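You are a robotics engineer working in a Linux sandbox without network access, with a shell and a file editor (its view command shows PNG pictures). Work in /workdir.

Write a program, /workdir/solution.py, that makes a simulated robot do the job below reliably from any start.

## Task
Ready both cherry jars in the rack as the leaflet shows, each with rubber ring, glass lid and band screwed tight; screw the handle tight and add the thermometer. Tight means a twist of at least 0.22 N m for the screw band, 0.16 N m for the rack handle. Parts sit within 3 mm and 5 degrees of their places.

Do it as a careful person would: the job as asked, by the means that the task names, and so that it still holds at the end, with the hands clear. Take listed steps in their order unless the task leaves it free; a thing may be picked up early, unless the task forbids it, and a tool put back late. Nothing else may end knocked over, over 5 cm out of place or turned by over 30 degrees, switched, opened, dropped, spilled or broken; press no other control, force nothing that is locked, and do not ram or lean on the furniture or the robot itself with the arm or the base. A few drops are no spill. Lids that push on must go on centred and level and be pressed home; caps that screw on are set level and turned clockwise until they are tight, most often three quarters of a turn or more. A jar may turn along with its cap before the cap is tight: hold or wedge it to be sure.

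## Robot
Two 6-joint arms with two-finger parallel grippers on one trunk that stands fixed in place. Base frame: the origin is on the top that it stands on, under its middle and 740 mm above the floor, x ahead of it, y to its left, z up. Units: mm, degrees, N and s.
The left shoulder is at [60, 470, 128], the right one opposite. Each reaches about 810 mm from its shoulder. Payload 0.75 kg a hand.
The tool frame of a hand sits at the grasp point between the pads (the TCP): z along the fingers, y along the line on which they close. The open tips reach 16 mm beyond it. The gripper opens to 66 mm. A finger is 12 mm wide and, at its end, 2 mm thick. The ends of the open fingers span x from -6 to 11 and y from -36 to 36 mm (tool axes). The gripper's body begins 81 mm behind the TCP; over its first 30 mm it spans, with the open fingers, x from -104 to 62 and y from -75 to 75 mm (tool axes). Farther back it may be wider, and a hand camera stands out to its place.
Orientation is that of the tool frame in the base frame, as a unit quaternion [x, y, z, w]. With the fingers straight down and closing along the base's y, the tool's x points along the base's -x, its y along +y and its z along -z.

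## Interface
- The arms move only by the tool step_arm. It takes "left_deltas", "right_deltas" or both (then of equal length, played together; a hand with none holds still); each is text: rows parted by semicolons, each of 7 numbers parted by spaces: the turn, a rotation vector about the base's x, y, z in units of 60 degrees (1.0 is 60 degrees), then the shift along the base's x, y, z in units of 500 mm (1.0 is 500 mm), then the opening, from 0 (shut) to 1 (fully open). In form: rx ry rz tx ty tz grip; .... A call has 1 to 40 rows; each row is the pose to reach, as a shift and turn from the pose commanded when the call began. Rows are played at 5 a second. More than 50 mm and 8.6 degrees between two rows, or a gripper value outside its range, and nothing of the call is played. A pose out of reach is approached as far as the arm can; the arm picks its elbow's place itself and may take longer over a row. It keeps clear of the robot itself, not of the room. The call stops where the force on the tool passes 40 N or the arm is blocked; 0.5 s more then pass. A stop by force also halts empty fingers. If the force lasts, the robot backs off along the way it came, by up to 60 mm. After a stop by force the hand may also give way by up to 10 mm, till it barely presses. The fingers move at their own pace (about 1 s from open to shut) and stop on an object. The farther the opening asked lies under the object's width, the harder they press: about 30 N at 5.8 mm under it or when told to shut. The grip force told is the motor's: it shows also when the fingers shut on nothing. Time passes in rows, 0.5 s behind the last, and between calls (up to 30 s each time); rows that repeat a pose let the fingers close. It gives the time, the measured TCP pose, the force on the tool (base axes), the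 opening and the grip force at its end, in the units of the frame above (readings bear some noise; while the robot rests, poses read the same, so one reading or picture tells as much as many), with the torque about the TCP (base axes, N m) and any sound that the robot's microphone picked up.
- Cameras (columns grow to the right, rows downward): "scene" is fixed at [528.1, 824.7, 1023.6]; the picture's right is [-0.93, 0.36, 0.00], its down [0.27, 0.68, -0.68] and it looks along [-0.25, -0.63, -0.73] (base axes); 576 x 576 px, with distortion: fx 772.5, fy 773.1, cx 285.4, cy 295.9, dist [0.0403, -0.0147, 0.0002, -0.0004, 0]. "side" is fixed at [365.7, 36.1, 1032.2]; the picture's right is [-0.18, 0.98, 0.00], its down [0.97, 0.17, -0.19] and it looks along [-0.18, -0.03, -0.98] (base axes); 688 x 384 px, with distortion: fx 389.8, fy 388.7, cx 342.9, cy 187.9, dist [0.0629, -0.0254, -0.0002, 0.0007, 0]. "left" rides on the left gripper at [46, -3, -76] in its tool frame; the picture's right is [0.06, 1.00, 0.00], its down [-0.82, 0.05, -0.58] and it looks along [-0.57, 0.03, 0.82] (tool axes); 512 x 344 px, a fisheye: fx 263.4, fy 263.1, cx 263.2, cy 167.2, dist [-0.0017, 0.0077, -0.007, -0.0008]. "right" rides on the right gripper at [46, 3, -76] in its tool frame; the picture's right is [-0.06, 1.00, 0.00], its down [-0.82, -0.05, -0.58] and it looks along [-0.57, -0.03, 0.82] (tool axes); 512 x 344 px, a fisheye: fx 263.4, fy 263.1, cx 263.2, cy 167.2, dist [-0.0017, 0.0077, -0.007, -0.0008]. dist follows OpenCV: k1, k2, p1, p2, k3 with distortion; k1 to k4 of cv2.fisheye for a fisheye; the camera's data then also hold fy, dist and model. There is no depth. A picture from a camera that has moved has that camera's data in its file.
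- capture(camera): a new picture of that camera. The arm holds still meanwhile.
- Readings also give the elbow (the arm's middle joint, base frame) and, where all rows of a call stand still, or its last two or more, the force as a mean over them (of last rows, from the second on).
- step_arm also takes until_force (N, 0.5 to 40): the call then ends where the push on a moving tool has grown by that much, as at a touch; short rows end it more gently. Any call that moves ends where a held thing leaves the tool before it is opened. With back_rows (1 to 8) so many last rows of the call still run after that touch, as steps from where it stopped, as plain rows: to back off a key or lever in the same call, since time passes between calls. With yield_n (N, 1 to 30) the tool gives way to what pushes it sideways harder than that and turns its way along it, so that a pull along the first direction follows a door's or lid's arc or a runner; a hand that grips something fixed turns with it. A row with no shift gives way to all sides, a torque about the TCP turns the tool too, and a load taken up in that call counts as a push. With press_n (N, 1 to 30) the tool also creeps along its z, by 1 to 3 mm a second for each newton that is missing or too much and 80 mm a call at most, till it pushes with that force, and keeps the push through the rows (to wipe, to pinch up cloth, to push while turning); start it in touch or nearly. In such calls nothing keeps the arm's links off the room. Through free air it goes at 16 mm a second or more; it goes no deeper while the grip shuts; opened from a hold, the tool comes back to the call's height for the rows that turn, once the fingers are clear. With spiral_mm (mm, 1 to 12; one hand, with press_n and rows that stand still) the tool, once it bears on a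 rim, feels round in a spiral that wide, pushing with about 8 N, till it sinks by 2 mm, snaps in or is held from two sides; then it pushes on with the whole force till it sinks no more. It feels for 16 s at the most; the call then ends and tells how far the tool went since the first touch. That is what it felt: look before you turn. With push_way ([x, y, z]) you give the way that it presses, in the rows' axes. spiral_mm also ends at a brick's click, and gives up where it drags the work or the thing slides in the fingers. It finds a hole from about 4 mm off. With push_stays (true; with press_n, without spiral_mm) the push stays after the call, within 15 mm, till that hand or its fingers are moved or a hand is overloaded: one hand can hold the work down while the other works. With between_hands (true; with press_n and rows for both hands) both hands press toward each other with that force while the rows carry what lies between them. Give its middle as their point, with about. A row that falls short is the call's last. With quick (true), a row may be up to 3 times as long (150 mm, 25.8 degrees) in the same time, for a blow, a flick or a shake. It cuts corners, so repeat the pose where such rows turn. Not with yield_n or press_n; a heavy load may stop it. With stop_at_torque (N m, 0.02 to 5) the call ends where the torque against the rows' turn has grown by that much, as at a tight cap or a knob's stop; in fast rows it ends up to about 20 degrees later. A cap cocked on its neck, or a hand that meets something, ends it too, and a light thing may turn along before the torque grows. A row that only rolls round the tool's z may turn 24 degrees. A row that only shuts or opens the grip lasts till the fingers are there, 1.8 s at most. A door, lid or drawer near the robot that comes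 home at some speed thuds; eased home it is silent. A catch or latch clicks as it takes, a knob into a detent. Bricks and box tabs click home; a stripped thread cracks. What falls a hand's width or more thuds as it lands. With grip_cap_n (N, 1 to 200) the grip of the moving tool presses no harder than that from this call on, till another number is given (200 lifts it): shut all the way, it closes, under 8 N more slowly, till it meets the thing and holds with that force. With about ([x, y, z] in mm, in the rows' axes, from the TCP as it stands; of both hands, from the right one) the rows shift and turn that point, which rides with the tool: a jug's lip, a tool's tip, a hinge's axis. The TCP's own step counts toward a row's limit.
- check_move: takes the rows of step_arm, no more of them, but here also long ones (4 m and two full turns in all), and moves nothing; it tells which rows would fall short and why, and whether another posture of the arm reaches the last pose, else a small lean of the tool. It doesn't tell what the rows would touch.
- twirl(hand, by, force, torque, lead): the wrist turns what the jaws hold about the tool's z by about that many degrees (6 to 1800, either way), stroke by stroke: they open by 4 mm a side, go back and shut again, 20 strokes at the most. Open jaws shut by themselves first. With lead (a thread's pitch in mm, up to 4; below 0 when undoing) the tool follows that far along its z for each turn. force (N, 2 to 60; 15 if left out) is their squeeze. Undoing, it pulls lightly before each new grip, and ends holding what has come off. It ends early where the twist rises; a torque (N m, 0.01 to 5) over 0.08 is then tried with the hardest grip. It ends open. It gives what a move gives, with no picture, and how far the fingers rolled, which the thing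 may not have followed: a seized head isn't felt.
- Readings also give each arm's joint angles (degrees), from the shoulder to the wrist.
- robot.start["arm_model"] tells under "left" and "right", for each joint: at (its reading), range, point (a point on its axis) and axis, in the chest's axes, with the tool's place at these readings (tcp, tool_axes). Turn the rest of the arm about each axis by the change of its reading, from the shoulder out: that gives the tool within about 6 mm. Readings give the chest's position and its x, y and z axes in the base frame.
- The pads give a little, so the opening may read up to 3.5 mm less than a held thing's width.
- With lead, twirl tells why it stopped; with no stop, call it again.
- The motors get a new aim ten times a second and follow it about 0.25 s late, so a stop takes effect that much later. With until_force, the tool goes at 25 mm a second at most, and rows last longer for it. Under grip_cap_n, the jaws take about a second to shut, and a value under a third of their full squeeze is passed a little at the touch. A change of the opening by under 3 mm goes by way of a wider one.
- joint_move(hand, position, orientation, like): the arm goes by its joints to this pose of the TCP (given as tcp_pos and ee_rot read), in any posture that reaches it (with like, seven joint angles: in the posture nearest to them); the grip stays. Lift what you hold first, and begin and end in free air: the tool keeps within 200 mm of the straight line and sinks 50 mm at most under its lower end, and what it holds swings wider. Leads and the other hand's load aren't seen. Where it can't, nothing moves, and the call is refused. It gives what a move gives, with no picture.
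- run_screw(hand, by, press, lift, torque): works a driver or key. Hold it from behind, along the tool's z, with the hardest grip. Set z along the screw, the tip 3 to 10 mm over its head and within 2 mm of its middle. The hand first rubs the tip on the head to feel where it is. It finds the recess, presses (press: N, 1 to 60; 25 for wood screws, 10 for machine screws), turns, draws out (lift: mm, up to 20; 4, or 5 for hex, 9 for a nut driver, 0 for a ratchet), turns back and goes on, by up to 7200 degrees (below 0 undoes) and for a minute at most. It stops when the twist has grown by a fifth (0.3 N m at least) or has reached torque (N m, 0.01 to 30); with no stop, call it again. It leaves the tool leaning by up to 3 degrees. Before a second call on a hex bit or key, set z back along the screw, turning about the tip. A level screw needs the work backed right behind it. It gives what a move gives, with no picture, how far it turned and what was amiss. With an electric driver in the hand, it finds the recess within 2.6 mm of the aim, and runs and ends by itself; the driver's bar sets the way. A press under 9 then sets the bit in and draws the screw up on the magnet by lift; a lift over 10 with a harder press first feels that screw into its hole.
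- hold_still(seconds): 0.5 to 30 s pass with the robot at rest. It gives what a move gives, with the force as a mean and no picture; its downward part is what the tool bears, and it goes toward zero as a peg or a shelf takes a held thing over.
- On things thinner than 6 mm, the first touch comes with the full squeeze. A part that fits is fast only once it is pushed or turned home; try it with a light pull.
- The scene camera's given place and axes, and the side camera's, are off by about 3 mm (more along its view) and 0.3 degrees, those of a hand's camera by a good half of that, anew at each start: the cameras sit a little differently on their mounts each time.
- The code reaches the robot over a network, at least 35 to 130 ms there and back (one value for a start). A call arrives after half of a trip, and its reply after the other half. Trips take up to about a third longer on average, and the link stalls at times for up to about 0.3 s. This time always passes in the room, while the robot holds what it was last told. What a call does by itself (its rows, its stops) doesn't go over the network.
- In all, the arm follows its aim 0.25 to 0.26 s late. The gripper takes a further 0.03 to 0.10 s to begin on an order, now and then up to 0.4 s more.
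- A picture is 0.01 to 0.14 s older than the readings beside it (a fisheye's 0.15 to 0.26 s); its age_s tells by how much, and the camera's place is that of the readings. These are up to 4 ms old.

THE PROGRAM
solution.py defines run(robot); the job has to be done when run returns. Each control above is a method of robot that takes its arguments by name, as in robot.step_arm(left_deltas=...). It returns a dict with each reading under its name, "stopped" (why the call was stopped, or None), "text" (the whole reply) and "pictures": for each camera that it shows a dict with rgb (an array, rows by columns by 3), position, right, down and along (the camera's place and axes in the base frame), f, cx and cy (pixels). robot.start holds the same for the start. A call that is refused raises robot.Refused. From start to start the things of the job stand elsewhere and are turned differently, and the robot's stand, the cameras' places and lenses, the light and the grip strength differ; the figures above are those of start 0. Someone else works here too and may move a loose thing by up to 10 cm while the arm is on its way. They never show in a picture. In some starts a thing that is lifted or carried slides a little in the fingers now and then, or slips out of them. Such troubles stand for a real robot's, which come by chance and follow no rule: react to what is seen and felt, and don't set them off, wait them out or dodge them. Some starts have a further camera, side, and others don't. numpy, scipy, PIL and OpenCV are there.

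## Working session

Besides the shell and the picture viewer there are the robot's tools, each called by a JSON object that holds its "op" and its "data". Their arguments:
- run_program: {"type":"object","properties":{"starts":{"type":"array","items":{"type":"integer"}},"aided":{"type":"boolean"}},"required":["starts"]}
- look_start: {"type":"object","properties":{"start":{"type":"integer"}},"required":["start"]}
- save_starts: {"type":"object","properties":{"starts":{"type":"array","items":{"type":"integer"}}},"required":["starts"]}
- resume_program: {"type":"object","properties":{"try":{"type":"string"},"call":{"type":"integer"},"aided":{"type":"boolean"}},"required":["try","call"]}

Start 0 reads:
t: 0.0
left_tcp_pos: [350.1, 229.8, 253.7]
left_ee_rot: [0.0, 1.0, 0.004, -0.003]
left_contact_force: [0.5, -0.6, -0.6]
left_wrist_torque: [-0.05, -0.04, 0.02]
left_opening: 66.0
left_finger_force: 0.0
left_joint angles: [39.7, 4.0, 0.0, 80.2, -0.1, 96.5, 39.6]
left_elbow: [121.9, 419.0, 423.1]
right_tcp_pos: [350.7, -51.9, 251.7]
right_ee_rot: [-0.001, 1.0, -0.005, -0.004]
right_contact_force: [-2.5, -2.1, -1.1]
right_wrist_torque: [0.16, -0.11, 0.0]
right_opening: 66.0
right_finger_force: 0.0
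right_joint angles: [55.2, 44.8, 0.0, 14.7, 0.1, 121.3, 55.1]
right_elbow: [204.9, -262.0, 298.8]
chest position: [-0.1, 0.1, 128.0]
chest axes: [[1.0, 0.0, 0.0], [0.0, 1.0, 0.0], [0.0, 0.0, 1.0]]
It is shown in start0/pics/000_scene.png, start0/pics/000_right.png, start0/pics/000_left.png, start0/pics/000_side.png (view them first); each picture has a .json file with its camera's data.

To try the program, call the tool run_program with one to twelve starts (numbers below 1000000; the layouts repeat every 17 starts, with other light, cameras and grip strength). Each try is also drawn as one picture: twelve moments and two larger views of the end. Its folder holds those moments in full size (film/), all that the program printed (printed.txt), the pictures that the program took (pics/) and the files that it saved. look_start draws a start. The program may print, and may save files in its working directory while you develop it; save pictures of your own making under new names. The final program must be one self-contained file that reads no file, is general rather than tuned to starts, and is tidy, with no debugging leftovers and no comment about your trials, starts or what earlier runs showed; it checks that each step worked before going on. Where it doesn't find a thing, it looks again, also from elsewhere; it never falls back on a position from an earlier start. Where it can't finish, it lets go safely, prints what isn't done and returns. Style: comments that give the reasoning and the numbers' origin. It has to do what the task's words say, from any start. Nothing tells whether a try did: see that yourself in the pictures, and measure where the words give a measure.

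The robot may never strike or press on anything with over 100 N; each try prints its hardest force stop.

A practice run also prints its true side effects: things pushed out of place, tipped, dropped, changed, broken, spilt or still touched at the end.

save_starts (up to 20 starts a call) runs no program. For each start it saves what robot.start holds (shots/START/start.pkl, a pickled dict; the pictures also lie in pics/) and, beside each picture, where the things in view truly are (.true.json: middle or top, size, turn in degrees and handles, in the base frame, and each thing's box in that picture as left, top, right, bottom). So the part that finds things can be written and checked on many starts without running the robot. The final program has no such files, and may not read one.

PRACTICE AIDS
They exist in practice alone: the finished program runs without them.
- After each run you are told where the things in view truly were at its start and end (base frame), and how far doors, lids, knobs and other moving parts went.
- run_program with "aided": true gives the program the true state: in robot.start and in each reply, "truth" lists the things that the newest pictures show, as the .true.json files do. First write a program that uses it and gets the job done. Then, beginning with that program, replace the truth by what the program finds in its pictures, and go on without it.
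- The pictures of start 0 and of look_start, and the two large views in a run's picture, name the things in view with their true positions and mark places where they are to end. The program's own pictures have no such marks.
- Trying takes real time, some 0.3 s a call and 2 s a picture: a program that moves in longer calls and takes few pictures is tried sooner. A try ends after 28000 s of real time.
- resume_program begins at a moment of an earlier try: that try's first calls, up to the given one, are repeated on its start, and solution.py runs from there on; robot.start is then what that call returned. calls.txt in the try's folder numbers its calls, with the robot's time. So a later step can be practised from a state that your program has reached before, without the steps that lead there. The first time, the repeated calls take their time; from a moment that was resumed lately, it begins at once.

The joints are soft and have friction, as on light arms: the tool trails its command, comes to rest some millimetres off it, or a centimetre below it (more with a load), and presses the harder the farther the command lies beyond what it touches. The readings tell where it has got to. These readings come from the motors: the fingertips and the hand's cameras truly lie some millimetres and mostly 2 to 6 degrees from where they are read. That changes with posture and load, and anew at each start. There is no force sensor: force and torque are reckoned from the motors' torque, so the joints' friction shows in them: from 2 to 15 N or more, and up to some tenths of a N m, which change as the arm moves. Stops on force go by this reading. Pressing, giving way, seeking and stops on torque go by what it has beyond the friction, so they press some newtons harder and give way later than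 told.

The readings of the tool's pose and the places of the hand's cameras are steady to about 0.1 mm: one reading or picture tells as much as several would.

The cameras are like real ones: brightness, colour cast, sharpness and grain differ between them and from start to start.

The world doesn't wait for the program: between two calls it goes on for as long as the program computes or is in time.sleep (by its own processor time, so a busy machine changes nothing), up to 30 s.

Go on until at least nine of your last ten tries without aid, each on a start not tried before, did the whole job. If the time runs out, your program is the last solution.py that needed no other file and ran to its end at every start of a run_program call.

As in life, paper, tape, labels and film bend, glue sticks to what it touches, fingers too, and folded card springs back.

```bash
cd /workdir; ls -laR . | head -60; nproc; free -g; python3 -c "import cv2,scipy,numpy;print(cv2.__version__,scipy.__version__,numpy.__version__)"; python3 --version
```

```text
.:
total 16
drwxr-xr-x  4 agent agent 4096 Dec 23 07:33 .
drwxr-xr-x 22 root  root  4096 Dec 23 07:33 ..
drwxr-xr-x  2 agent agent 4096 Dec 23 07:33 pics
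drwxr-xr-x  3 agent agent 4096 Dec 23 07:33 start0

./pics:
total 8
drwxr-xr-x 2 agent agent 4096 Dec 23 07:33 .
drwxr-xr-x 4 agent agent 4096 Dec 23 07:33 ..

./start0:
total 12
drwxr-xr-x 3 agent agent 4096 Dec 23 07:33 .
drwxr-xr-x 4 agent agent 4096 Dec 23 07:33 ..
drwxr-xr-x 2 agent agent 4096 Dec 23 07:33 pics

./start0/pics:
total 1300
drwxr-xr-x 2 agent agent   4096 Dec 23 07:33 .
drwxr-xr-x 3 agent agent   4096 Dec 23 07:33 ..
-rw-r--r-- 1 agent agent    272 Jan  1  1970 000_left.json
-rw-r--r-- 1 agent agent 225704 Jan  1  1970 000_left.png
-rw-r--r-- 1 agent agent    273 Jan  1  1970 000_right.json
-rw-r--r-- 1 agent agent 211552 Jan  1  1970 000_right.png
-rw-r--r-- 1 agent agent    274 Jan  1  1970 000_scene.json
-rw-r--r-- 1 agent agent 519931 Jan  1  1970 000_scene.png
-rw-r--r-- 1 agent agent    274 Jan  1  1970 000_side.json
-rw-r--r-- 1 agent agent 343673 Jan  1  1970 000_side.png
2
               total        used        free      shared  buff/cache   available
Mem:               3           0           3           0           0           3
Swap:              0           0           0
4.12.0 1.16.1 2.3.5
Python 3.13.15
```

View /workdir/start0/pics/000_scene.png

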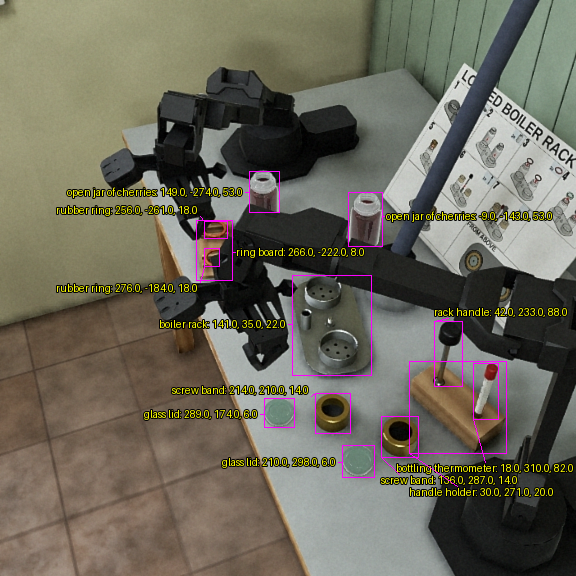

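View /workdir/start0/pics/000_right.png

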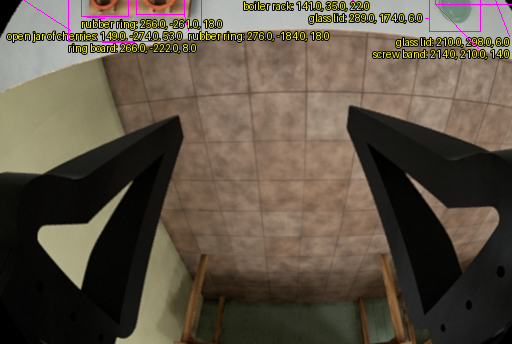

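View /workdir/start0/pics/000_left.png

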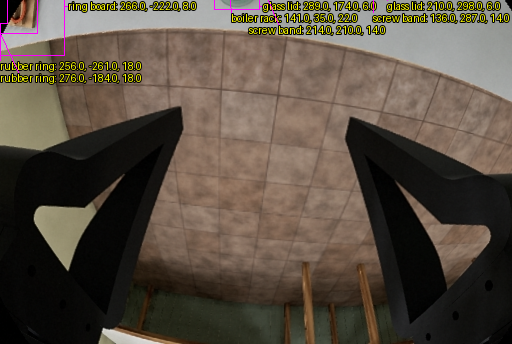

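View /workdir/start0/pics/000_side.png

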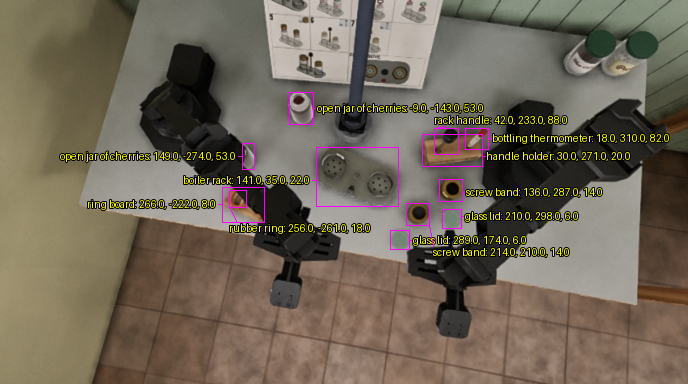

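{"op": "save_starts", "data": {"starts": [0,1,2,3,4,5,6,7,8,9,10,11,12,13,14,15,16]}}

```text
shots/0: start.pkl, pics/000_scene.true.json, pics/000_right.true.json, pics/000_left.true.json, pics/000_side.true.json
shots/1: start.pkl, pics/000_scene.true.json, pics/000_right.true.json, pics/000_left.true.json, pics/000_side.true.json
shots/2: start.pkl, pics/000_scene.true.json, pics/000_right.true.json, pics/000_left.true.json, pics/000_side.true.json
shots/3: start.pkl, pics/000_scene.true.json, pics/000_right.true.json, pics/000_left.true.json, pics/000_side.true.json
shots/4: start.pkl, pics/000_scene.true.json, pics/000_right.true.json, pics/000_left.true.json, pics/000_side.true.json
shots/5: start.pkl, pics/000_scene.true.json, pics/000_right.true.json, pics/000_left.true.json, pics/000_side.true.json
shots/6: start.pkl, pics/000_scene.true.json, pics/000_right.true.json, pics/000_left.true.json, pics/000_side.true.json
shots/7: start.pkl, pics/000_scene.true.json, pics/000_right.true.json, pics/000_left.true.json, pics/000_side.true.json
shots/8: start.pkl, pics/000_scene.true.json, pics/000_right.true.json, pics/000_left.true.json, pics/000_side.true.json
shots/9: start.pkl, pics/000_scene.true.json, pics/000_right.true.json, pics/000_left.true.json, pics/000_side.true.json
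shots/10: start.pkl, pics/000_scene.true.json, pics/000_right.true.json, pics/000_left.true.json, pics/000_side.true.json
shots/11: start.pkl, pics/000_scene.true.json, pics/000_right.true.json, pics/000_left.true.json, pics/000_side.true.json
shots/12: start.pkl, pics/000_scene.true.json, pics/000_right.true.json, pics/000_left.true.json, pics/000_side.true.json
shots/13: start.pkl, pics/000_scene.true.json, pics/000_right.true.json, pics/000_left.true.json, pics/000_side.true.json
shots/14: start.pkl, pics/000_scene.true.json, pics/000_right.true.json, pics/000_left.true.json, pics/000_side.true.json
shots/15: start.pkl, pics/000_scene.true.json, pics/000_right.true.json, pics/000_left.true.json, pics/000_side.true.json
shots/16: start.pkl, pics/000_scene.true.json, pics/000_right.true.json, pics/000_left.true.json, pics/000_side.true.json
```

```bash
cd /workdir; cat start0/pics/*.json; ls -R shots | head -40
```

```text
{"position": [303.6, 227.4, 330.9], "right": [-0.0584, 0.9982, 0.0096], "down": [0.8206, 0.0426, 0.5698], "along": [0.5684, 0.0412, -0.8217], "f": 263.4, "cx": 263.2, "cy": 167.2, "fy": 263.1, "dist": [-0.0017, 0.0077, -0.007, -0.0008], "model": "fisheye", "age_s": 0.199}{"position": [305.1, -49.5, 328.5], "right": [0.0587, 0.9983, -0.011], "down": [0.8217, -0.0421, 0.5683], "along": [0.5669, -0.0424, -0.8227], "f": 263.4, "cx": 263.2, "cy": 167.2, "fy": 263.1, "dist": [-0.0017, 0.0077, -0.007, -0.0008], "model": "fisheye", "age_s": 0.221}{"position": [528.1, 824.7, 1023.6], "right": [-0.9316, 0.3635, 0.0], "down": [0.2663, 0.6826, -0.6805], "along": [-0.2473, -0.634, -0.7327], "f": 772.5, "cx": 285.4, "cy": 295.9, "fy": 773.1, "dist": [0.0403, -0.0147, 0.0002, -0.0004, 0], "model": "radial", "age_s": 0.114}{"position": [365.7, 36.1, 1032.2], "right":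 [-0.1752, 0.9845, 0.0], "down": [0.9675, 0.1721, -0.1853], "along": [-0.1825, -0.0325, -0.9827], "f": 389.8, "cx": 342.9, "cy": 187.9, "fy": 388.7, "dist": [0.0629, -0.0254, -0.0002, 0.0007, 0], "model": "radial", "age_s": 0.105}shots:
0
1
10
11
12
13
14
15
16
2
3
4
5
6
7
8
9

shots/0:
pics
start.pkl

shots/0/pics:
000_left.json
000_left.png
000_left.true.json
000_right.json
000_right.png
000_right.true.json
000_scene.json
000_scene.png
000_scene.true.json
000_side.json
000_side.png
000_side.true.json

shots/1:
pics
start.pkl
```

```bash
cd /workdir; cat shots/0/pics/000_scene.true.json; echo; python3 -c "
import pickle,pprint
d=pickle.load(open('shots/0/start.pkl','rb'))
for k,v in d.items():
    if k=='pictures':
        for c,p in v.items(): print(c,{a:(b if a!='rgb' else b.shape) for a,b in p.items()})
    else: print(k,':',end=' '); pprint.pprint(v,width=200)
"; ls shots/*/pics/*side.png
```

```text
{"time_s": 0.0, "things": [{"name": "boiler rack", "centre": [141.0, 35.0, 22.0], "size": [216.0, 112.0, 44.0], "yaw": 78.0, "tilt": 0, "foot_top_z": [0.0, 44.0], "box": [292, 275, 371, 375]}, {"name": "open jar of cherries", "centre": [-9.0, -143.0, 53.0], "size": [58.0, 58.0, 106.0], "yaw": 71.0, "tilt": 0, "foot_top_z": [0.0, 106.0], "box": [348, 192, 382, 246]}, {"name": "rubber ring", "centre": [256.0, -261.0, 18.0], "size": [48.0, 46.0, 4.0], "yaw": 76.0, "tilt": 0, "foot_top_z": [16.0, 20.0], "box": [204, 221, 227, 238]}, {"name": "glass lid", "centre": [289.0, 174.0, 6.0], "size": [48.0, 48.0, 12.0], "yaw": 100.0, "tilt": 0, "foot_top_z": [0.0, 13.0], "box": [264, 398, 294, 427]}, {"name": "open jar of cherries", "centre": [149.0, -274.0, 53.0], "size": [58.0, 58.0, 106.0], "yaw": 89.0, "tilt": 0, "foot_top_z": [0.0, 106.0], "box": [249, 171, 279, 212]}, {"name":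 "rubber ring", "centre": [276.0, -184.0, 18.0], "size": [48.0, 46.0, 4.0], "yaw": 76.0, "tilt": 0, "foot_top_z": [16.0, 20.0], "box": [204, 248, 219, 266]}, {"name": "glass lid", "centre": [210.0, 298.0, 6.0], "size": [48.0, 48.0, 12.0], "yaw": 101.0, "tilt": 0, "foot_top_z": [0.0, 13.0], "box": [342, 445, 374, 477]}, {"name": "bottling thermometer", "centre": [18.0, 310.0, 82.0], "size": [16.0, 16.0, 152.0], "yaw": 107.0, "tilt": 0, "foot_top_z": [6.0, 158.0], "box": [473, 363, 498, 419]}, {"name": "screw band", "centre": [214.0, 210.0, 14.0], "size": [54.0, 54.0, 29.0], "yaw": 86.0, "tilt": 0, "foot_top_z": [0.0, 29.0], "box": [315, 393, 350, 433]}, {"name": "screw band", "centre": [136.0, 287.0, 14.0], "size": [54.0, 54.0, 29.0], "yaw": 84.0, "tilt": 0, "foot_top_z": [0.0, 29.0], "box": [381, 416, 418, 457]}, {"name": "rack handle", "centre": [42.0, 233.0, 88.0], "size": [32.0, 32.0, 163.0], "yaw": 107.0, "tilt": 0, "foot_top_z": [6.0, 169.0], "box": [434, 321, 462, 386]}, {"name": "ring board", "centre": [266.0, -222.0, 8.0], "size": [150.0, 68.0, 16.0], "yaw": 76.0, "tilt": 0, "foot_top_z": [0.0, 16.0], "box": [196, 220, 232, 280]}, {"name": "handle holder", "centre": [30.0, 271.0, 20.0], "size": [140.0, 60.0, 40.0], "yaw": 107.0, "tilt": 0, "foot_top_z": [0.0, 40.0], "box": [409, 361, 506, 453]}]}
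stopped : None
text : ('t: 0.0\n'
 'left_tcp_pos: [350.1, 229.8, 253.7]\n'
 'left_ee_rot: [0.0, 1.0, 0.004, -0.003]\n'
 'left_contact_force: [0.5, -0.6, -0.6]\n'
 'left_wrist_torque: [-0.05, -0.04, 0.02]\n'
 'left_opening: 66.0\n'
 'left_finger_force: 0.0\n'
 'left_joint angles: [39.7, 4.0, 0.0, 80.2, -0.1, 96.5, 39.6]\n'
 'left_elbow: [121.9, 419.0, 423.1]\n'
 'right_tcp_pos: [350.7, -51.9, 251.7]\n'
 'right_ee_rot: [-0.001, 1.0, -0.005, -0.004]\n'
 'right_contact_force: [-2.5, -2.1, -1.1]\n'
 'right_wrist_torque: [0.16, -0.11, 0.0]\n'
 'right_opening: 66.0\n'
 'right_finger_force: 0.0\n'
 'right_joint angles: [55.2, 44.8, 0.0, 14.7, 0.1, 121.3, 55.1]\n'
 'right_elbow: [204.9, -262.0, 298.8]\n'
 'chest position: [-0.1, 0.1, 128.0]\n'
 'chest axes: [[1.0, 0.0, 0.0], [0.0, 1.0, 0.0], [0.0, 0.0, 1.0]]')
t : 0.0
left_tcp_pos : [350.1, 229.8, 253.7]
left_ee_rot : [0.0, 1.0, 0.004, -0.003]
left_contact_force : [0.5, -0.6, -0.6]
left_wrist_torque : [-0.05, -0.04, 0.02]
left_opening : 66.0
left_finger_force : 0.0
left_joint angles : [39.7, 4.0, 0.0, 80.2, -0.1, 96.5, 39.6]
left_elbow : [121.9, 419.0, 423.1]
right_tcp_pos : [350.7, -51.9, 251.7]
right_ee_rot : [-0.001, 1.0, -0.005, -0.004]
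right_contact_force : [-2.5, -2.1, -1.1]
right_wrist_torque : [0.16, -0.11, 0.0]
right_opening : 66.0
right_finger_force : 0.0
right_joint angles : [55.2, 44.8, 0.0, 14.7, 0.1, 121.3, 55.1]
right_elbow : [204.9, -262.0, 298.8]
chest position : [-0.1, 0.1, 128.0]
chest axes : [[1.0, 0.0, 0.0], [0.0, 1.0, 0.0], [0.0, 0.0, 1.0]]
scene {'position': array([ 528.1,  824.7, 1023.6]), 'right': array([-0.9316,  0.3635,  0.    ]), 'down': array([ 0.2663,  0.6826, -0.6805]), 'along': array([-0.2473, -0.634 , -0.7327]), 'f': 772.5, 'cx': 285.4, 'cy': 295.9, 'fy': 773.1, 'dist': array([ 0.0403, -0.0147,  0.0002, -0.0004,  0.    ]), 'model': 'radial', 'age_s': 0.114, 'rgb': (576, 576, 3)}
right {'position': array([305.1, -49.5, 328.5]), 'right': array([ 0.0587,  0.9983, -0.011 ]), 'down': array([ 0.8217, -0.0421,  0.5683]), 'along': array([ 0.5669, -0.0424, -0.8227]), 'f': 263.4, 'cx': 263.2, 'cy': 167.2, 'fy': 263.1, 'dist': array([-0.0017,  0.0077, -0.007 , -0.0008]), 'model': 'fisheye', 'age_s': 0.221, 'rgb': (344, 512, 3)}
left {'position': array([303.6, 227.4, 330.9]), 'right': array([-0.0584,  0.9982,  0.0096]), 'down': array([0.8206, 0.0426, 0.5698]), 'along': array([ 0.5684,  0.0412, -0.8217]), 'f': 263.4, 'cx': 263.2, 'cy': 167.2, 'fy': 263.1, 'dist': array([-0.0017,  0.0077, -0.007 , -0.0008]), 'model': 'fisheye', 'age_s': 0.199, 'rgb': (344, 512, 3)}
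side {'position': array([ 365.7,   36.1, 1032.2]), 'right': array([-0.1752,  0.9845,  0.    ]), 'down': array([ 0.9675,  0.1721, -0.1853]), 'along': array([-0.1825, -0.0325, -0.9827]), 'f': 389.8, 'cx': 342.9, 'cy': 187.9, 'fy': 388.7, 'dist': array([ 0.0629, -0.0254, -0.0002,  0.0007,  0.    ]), 'model': 'radial', 'age_s': 0.105, 'rgb': (384, 688, 3)}
arm_model : {'left': {'at': [39.71, 4.02, 0.0, 80.18, -0.11, 96.47, 39.62],
          'axis': [[0.0, 0.0, -1.0], [0.6389, 0.7693, 0.0], [0.0, 0.0, 0.0], [0.6389, 0.7693, 0.0], [-0.7654, 0.6356, -0.101], [0.6387, 0.7694, 0.002], [0.0078, -0.0091, 0.9999]],
          'point': [[60.0, 470.0, -48.0], [60.0, 470.0, 0.0], [60.0, 470.0, 0.0], [121.9, 418.6, 295.1], [275.0, 291.5, 315.3], [351.5, 227.9, 325.4], [350.7, 228.9, 220.7]],
          'range': [[-175.0, 175.0], [-104.0, 70.0], [0.0, 0.0], [2.0, 178.0], [-175.0, 175.0], [-105.0, 126.0], [-175.0, 175.0]],
          'slides': [False, False, False, False, False, False, False],
          'tcp': [350.0, 229.7, 125.7],
          'tool_axes': [[-1.0, 0.0006, 0.007], [0.0007, 1.0, 0.0091], [-0.007, 0.0091, -0.9999]]},
 'right': {'at': [55.16, 44.76, 0.0, 14.72, 0.11, 121.33, 55.07],
           'axis': [[0.0, 0.0, 1.0], [-0.8208, 0.5713, 0.0], [0.0, 0.0, 0.0], [-0.8208, 0.5713, 0.0], [0.4921, 0.707, 0.5078], [-0.8213, 0.5705, 0.0016], [-0.0094, -0.0107, -0.9999]],
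           'point': [[60.0, -470.0, -48.0], [60.0, -470.0, 0.0], [60.0, -470.0, 0.0], [204.8, -261.9, 171.1], [303.3, -120.5, 272.7], [352.5, -49.8, 323.5], [351.5, -50.9, 218.7]],
           'range': [[-175.0, 175.0], [-104.0, 70.0], [0.0, 0.0], [2.0, 178.0], [-175.0, 175.0], [-105.0, 126.0], [-175.0, 175.0]],
           'slides': [False, False, False, False, False, False, False],
           'tcp': [350.7, -51.9, 123.7],
           'tool_axes': [[-1.0, -0.0017, 0.0086], [-0.0018, 0.9999, -0.0107], [-0.0086, -0.0107, -0.9999]]}}
shots/0/pics/000_side.png
shots/1/pics/000_side.png
shots/10/pics/000_side.png
shots/11/pics/000_side.png
shots/12/pics/000_side.png
shots/13/pics/000_side.png
shots/14/pics/000_side.png
shots/15/pics/000_side.png
shots/16/pics/000_side.png
shots/2/pics/000_side.png
shots/3/pics/000_side.png
shots/4/pics/000_side.png
shots/5/pics/000_side.png
shots/6/pics/000_side.png
shots/7/pics/000_side.png
shots/8/pics/000_side.png
shots/9/pics/000_side.png
```

```bash
cd /workdir; mkdir -p v; python3 -c "
import pickle,cv2,numpy as np,json
ims=[];sd=[]
for s in range(17):
    d=pickle.load(open(f'shots/{s}/start.pkl','rb'))
    p=d['pictures']
    print(s,p['scene']['position'],p['scene']['along'],p['scene']['f'],p['scene']['rgb'].shape,p['side']['position'],p['side']['f'],p['side']['rgb'].shape,p['left']['rgb'].shape,p['left']['f'],d['left_tcp_pos'],d['right_tcp_pos'],d['arm_model']['left']['point'][0])
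    ims.append(cv2.resize(p['scene']['rgb'],(576,576)));sd.append(cv2.resize(p['side']['rgb'],(688,384)))
def grid(l,n):
    while len(l)%n: l.append(l[0]*0)
    return np.vstack([np.hstack(l[i:i+n]) for i in range(0,len(l),n)])[:,:,::-1]
cv2.imwrite('v/sc0.png',grid(ims[:6],3));cv2.imwrite('v/sc1.png',grid(ims[6:12],3));cv2.imwrite('v/sc2.png',grid(ims[12:],3))
cv2.imwrite('v/sd0.png',grid(sd[:9],3));cv2.imwrite('v/sd1.png',grid(sd[9:],3))
for s in range(17):
    T={}
    for c in ['scene','side','left','right']:
        for t in json.load(open(f'shots/{s}/pics/000_{c}.true.json'))['things']:
            T[(t['name'],tuple(t['centre']))]=t
    print(s)
    for k in sorted(T): print('   ',k,T[k]['size'],T[k]['yaw'],T[k]['foot_top_z'])
" > v/all.txt; head -60 v/all.txt
```

```text
0 [ 528.1  824.7 1023.6] [-0.2473 -0.634  -0.7327] 772.5 (576, 576, 3) [ 365.7   36.1 1032.2] 389.8 (384, 688, 3) (344, 512, 3) 263.4 [350.1, 229.8, 253.7] [350.7, -51.9, 251.7] [60.0, 470.0, -48.0]
1 [ 599.4 -706.3 1138. ] [-0.2363  0.563  -0.792 ] 777.3 (576, 576, 3) [ -85.1   -2.3 1003.8] 396.0 (384, 688, 3) (344, 512, 3) 263.4 [335.4, 115.4, 253.2] [309.4, -173.7, 254.1] [60.0, 470.0, -48.0]
2 [660.8 609.6 609.6] [-0.4653 -0.6777 -0.5694] 491.1 (576, 576, 3) [ 471.7 -263.7 1339.8] 480.9 (384, 688, 3) (344, 512, 3) 263.4 [324.9, 140.5, 252.9] [330.8, -126.3, 253.0] [60.0, 470.0, -48.0]
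3 [813.  544.8 661.4] [-0.5323 -0.6045 -0.5926] 520.2 (576, 576, 3) [ 363.2 -202.8 1063.6] 409.4 (384, 688, 3) (344, 512, 3) 263.4 [309.9, 172.1, 253.6] [328.0, -132.5, 252.8] [60.0, 470.0, -48.0]
4 [914.3 742.4 931.4] [-0.478  -0.6038 -0.6379] 712.8 (576, 576, 3) [ 577.1 -235.7 1377.7] 459.0 (384, 688, 3) (344, 512, 3) 263.4 [300.8, 188.0, 295.8] [331.0, -126.5, 252.8] [60.0, 470.0, -48.0]
5 [-428.  -547.3  693. ] [ 0.5199  0.5641 -0.6416] 515.7 (576, 576, 3) [-139.4  -45.8 1051.6] 363.5 (384, 688, 3) (344, 512, 3) 263.4 [340.8, 97.9, 252.4] [289.5, -204.4, 300.8] [60.0, 470.0, -48.0]
6 [ 832.8  756.4 1504.5] [-0.3402 -0.4577 -0.8215] 777.3 (576, 576, 3) [ 614.3 -293.3 1344.3] 520.9 (384, 688, 3) (344, 512, 3) 263.4 [320.6, 150.5, 253.7] [336.5, -111.7, 252.5] [60.0, 470.0, -48.0]
7 [ 599.5 -656.3 1181.6] [-0.2868  0.4514 -0.845 ] 709.4 (576, 576, 3) [  91.4  122.1 1027.5] 326.4 (384, 688, 3) (344, 512, 3) 263.4 [344.4, 85.0, 251.7] [383.8, -305.4, 254.0] [60.0, 470.0, -48.0]
8 [ 483.  -432.2  898.2] [-0.2078  0.4679 -0.859 ] 521.9 (576, 576, 3) [ -20.9  133.7 1007.7] 326.6 (384, 688, 3) (344, 512, 3) 263.4 [309.1, 173.4, 254.0] [332.7, -122.2, 252.8] [60.0, 470.0, -48.0]
9 [-335.   445.1  793.3] [ 0.4073 -0.5198 -0.7509] 509.1 (576, 576, 3) [ -37.  -126.  1037.6] 318.5 (384, 688, 3) (344, 512, 3) 263.4 [340.9, 96.3, 252.2] [305.5, -178.4, 253.8] [60.0, 470.0, -48.0]
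10 [-342.5  721.1  776.5] [ 0.4851 -0.626  -0.6106] 411.1 (576, 576, 3) [-122.1 -204.3 1099.1] 271.7 (384, 688, 3) (344, 512, 3) 263.4 [396.7, 469.6, 306.7] [276.2, -222.6, 309.8] [60.0, 470.0, -48.0]
11 [-168.4  449.1  867.2] [ 0.3481 -0.4219 -0.8372] 606.1 (576, 576, 3) [489.2 -26.3 999.1] 415.2 (384, 688, 3) (344, 512, 3) 263.4 [322.3, 267.5, 295.3] [287.8, -34.2, 252.1] [60.0, 470.0, -48.0]
12 [-661.9 -768.8  866.4] [ 0.5291  0.6268 -0.572 ] 704.5 (576, 576, 3) [-108.1   50.5 1089.7] 407.1 (384, 688, 3) (344, 512, 3) 263.4 [309.5, 172.8, 275.9] [339.2, -103.2, 252.7] [60.0, 470.0, -48.0]
13 [ 764.6 -580.3 1203.2] [-0.3516  0.476  -0.8061] 777.3 (576, 576, 3) [ 463.   133.5 1065. ] 342.9 (384, 688, 3) (344, 512, 3) 263.4 [408.0, 391.7, 253.9] [300.6, -470.2, 326.3] [60.0, 470.0, -48.0]
14 [ 635.1 -660.3  645.9] [-0.3888  0.6773 -0.6246] 514.8 (576, 576, 3) [ 335.3 -249.  1033.6] 412.3 (384, 688, 3) (344, 512, 3) 263.4 [333.6, 120.1, 253.2] [319.3, -153.0, 254.0] [60.0, 470.0, -48.0]
15 [707.4 533.7 603.3] [-0.5325 -0.6407 -0.5531] 464.7 (576, 576, 3) [ 106.2    9.  1040.1] 358.0 (384, 688, 3) (344, 512, 3) 263.4 [330.8, 128.6, 252.7] [297.1, -193.7, 312.1] [60.0, 470.0, -48.0]
16 [1367.4 1292.  1441.2] [-0.527  -0.5939 -0.608 ] 777.3 (576, 576, 3) [ 365.7  -21.5 1056.1] 320.2 (384, 688, 3) (344, 512, 3) 263.4 [318.0, 272.5, 306.3] [290.1, -17.5, 251.2] [60.0, 470.0, -48.0]
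0
    ('boiler rack', (141.0, 35.0, 22.0)) [216.0, 112.0, 44.0] 78.0 [0.0, 44.0]
    ('bottling thermometer', (18.0, 310.0, 82.0)) [16.0, 16.0, 152.0] 107.0 [6.0, 158.0]
    ('glass lid', (210.0, 298.0, 6.0)) [48.0, 48.0, 12.0] 101.0 [0.0, 13.0]
    ('glass lid', (289.0, 174.0, 6.0)) [48.0, 48.0, 12.0] 100.0 [0.0, 13.0]
    ('handle holder', (30.0, 271.0, 20.0)) [140.0, 60.0, 40.0] 107.0 [0.0, 40.0]
    ('open jar of cherries', (-9.0, -143.0, 53.0)) [58.0, 58.0, 106.0] 71.0 [0.0, 106.0]
    ('open jar of cherries', (149.0, -274.0, 53.0)) [58.0, 58.0, 106.0] 89.0 [0.0, 106.0]
    ('rack handle', (42.0, 233.0, 88.0)) [32.0, 32.0, 163.0] 107.0 [6.0, 169.0]
    ('ring board', (266.0, -222.0, 8.0)) [150.0, 68.0, 16.0] 76.0 [0.0, 16.0]
    ('rubber ring', (256.0, -261.0, 18.0)) [48.0, 46.0, 4.0] 76.0 [16.0, 20.0]
    ('rubber ring', (276.0, -184.0, 18.0)) [48.0, 46.0, 4.0] 76.0 [16.0, 20.0]
    ('screw band', (136.0, 287.0, 14.0)) [54.0, 54.0, 29.0] 84.0 [0.0, 29.0]
    ('screw band', (214.0, 210.0, 14.0)) [54.0, 54.0, 29.0] 86.0 [0.0, 29.0]
1
    ('boiler rack', (197.0, 2.0, 22.0)) [216.0, 112.0, 44.0] 59.0 [0.0, 44.0]
    ('bottling thermometer', (3.0, 188.0, 82.0)) [16.0, 16.0, 152.0] 102.0 [6.0, 158.0]
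    ('glass lid', (288.0, 178.0, 6.0)) [48.0, 48.0, 12.0] 97.0 [0.0, 13.0]
    ('glass lid', (330.0, 262.0, 6.0)) [48.0, 48.0, 12.0] 102.0 [0.0, 13.0]
    ('handle holder', (12.0, 149.0, 20.0)) [140.0, 60.0, 40.0] 102.0 [0.0, 40.0]
    ('open jar of cherries', (56.0, -174.0, 53.0)) [58.0, 58.0, 106.0] 113.0 [0.0, 106.0]
    ('open jar of cherries', (175.0, -289.0, 53.0)) [58.0, 58.0, 106.0] 65.0 [0.0, 106.0]
    ('rack handle', (20.0, 110.0, 88.0)) [32.0, 32.0, 163.0] 102.0 [6.0, 169.0]
    ('ring board', (270.0, -243.0, 8.0)) [150.0, 68.0, 16.0] 85.0 [0.0, 16.0]
    ('rubber ring', (266.0, -283.0, 18.0)) [48.0, 46.0, 4.0] 85.0 [16.0, 20.0]
    ('rubber ring', (274.0, -203.0, 18.0)) [48.0, 46.0, 4.0] 85.0 [16.0, 20.0]
    ('screw band', (136.0, 285.0, 14.0)) [54.0, 54.0, 29.0] 128.0 [0.0, 29.0]
    ('screw band', (179.0, 177.0, 14.0)) [54.0, 54.0, 29.0] 98.0 [0.0, 29.0]
2
    ('boiler rack', (186.0, -18.0, 22.0)) [216.0, 112.0, 44.0] 91.0 [0.0, 44.0]
    ('bottling thermometer', (61.0, 310.0, 82.0)) [16.0, 16.0, 152.0] 72.0 [6.0, 158.0]
    ('glass lid', (324.0, 61.0, 6.0)) [48.0, 48.0, 12.0] 115.0 [0.0, 13.0]
    ('glass lid', (343.0, 183.0, 6.0)) [48.0, 48.0, 12.0] 65.0 [0.0, 13.0]
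    ('handle holder', (49.0, 272.0, 20.0)) [140.0, 60.0, 40.0] 72.0 [0.0, 40.0]
    ('open jar of cherries', (92.0, -213.0, 53.0)) [58.0, 58.0, 106.0] 92.0 [0.0, 106.0]
    ('open jar of cherries', (181.0, -301.0, 53.0)) [58.0, 58.0, 106.0] 117.0 [0.0, 106.0]
    ('rack handle', (37.0, 234.0, 88.0)) [32.0, 32.0, 163.0] 72.0 [6.0, 169.0]
    ('ring board', (293.0, -253.0, 8.0)) [150.0, 68.0, 16.0] 71.0 [0.0, 16.0]
    ('rubber ring', (280.0, -291.0, 18.0)) [48.0, 46.0, 4.0] 71.0 [16.0, 20.0]
    ('rubber ring', (306.0, -215.0, 18.0)) [48.0, 46.0, 4.0] 71.0 [16.0, 20.0]
    ('screw band', (158.0, 179.0, 14.0)) [54.0, 54.0, 29.0] 86.0 [0.0, 29.0]
    ('screw band', (242.0, 204.0, 14.0)) [54.0, 54.0, 29.0] 119.0 [0.0, 29.0]
3
```

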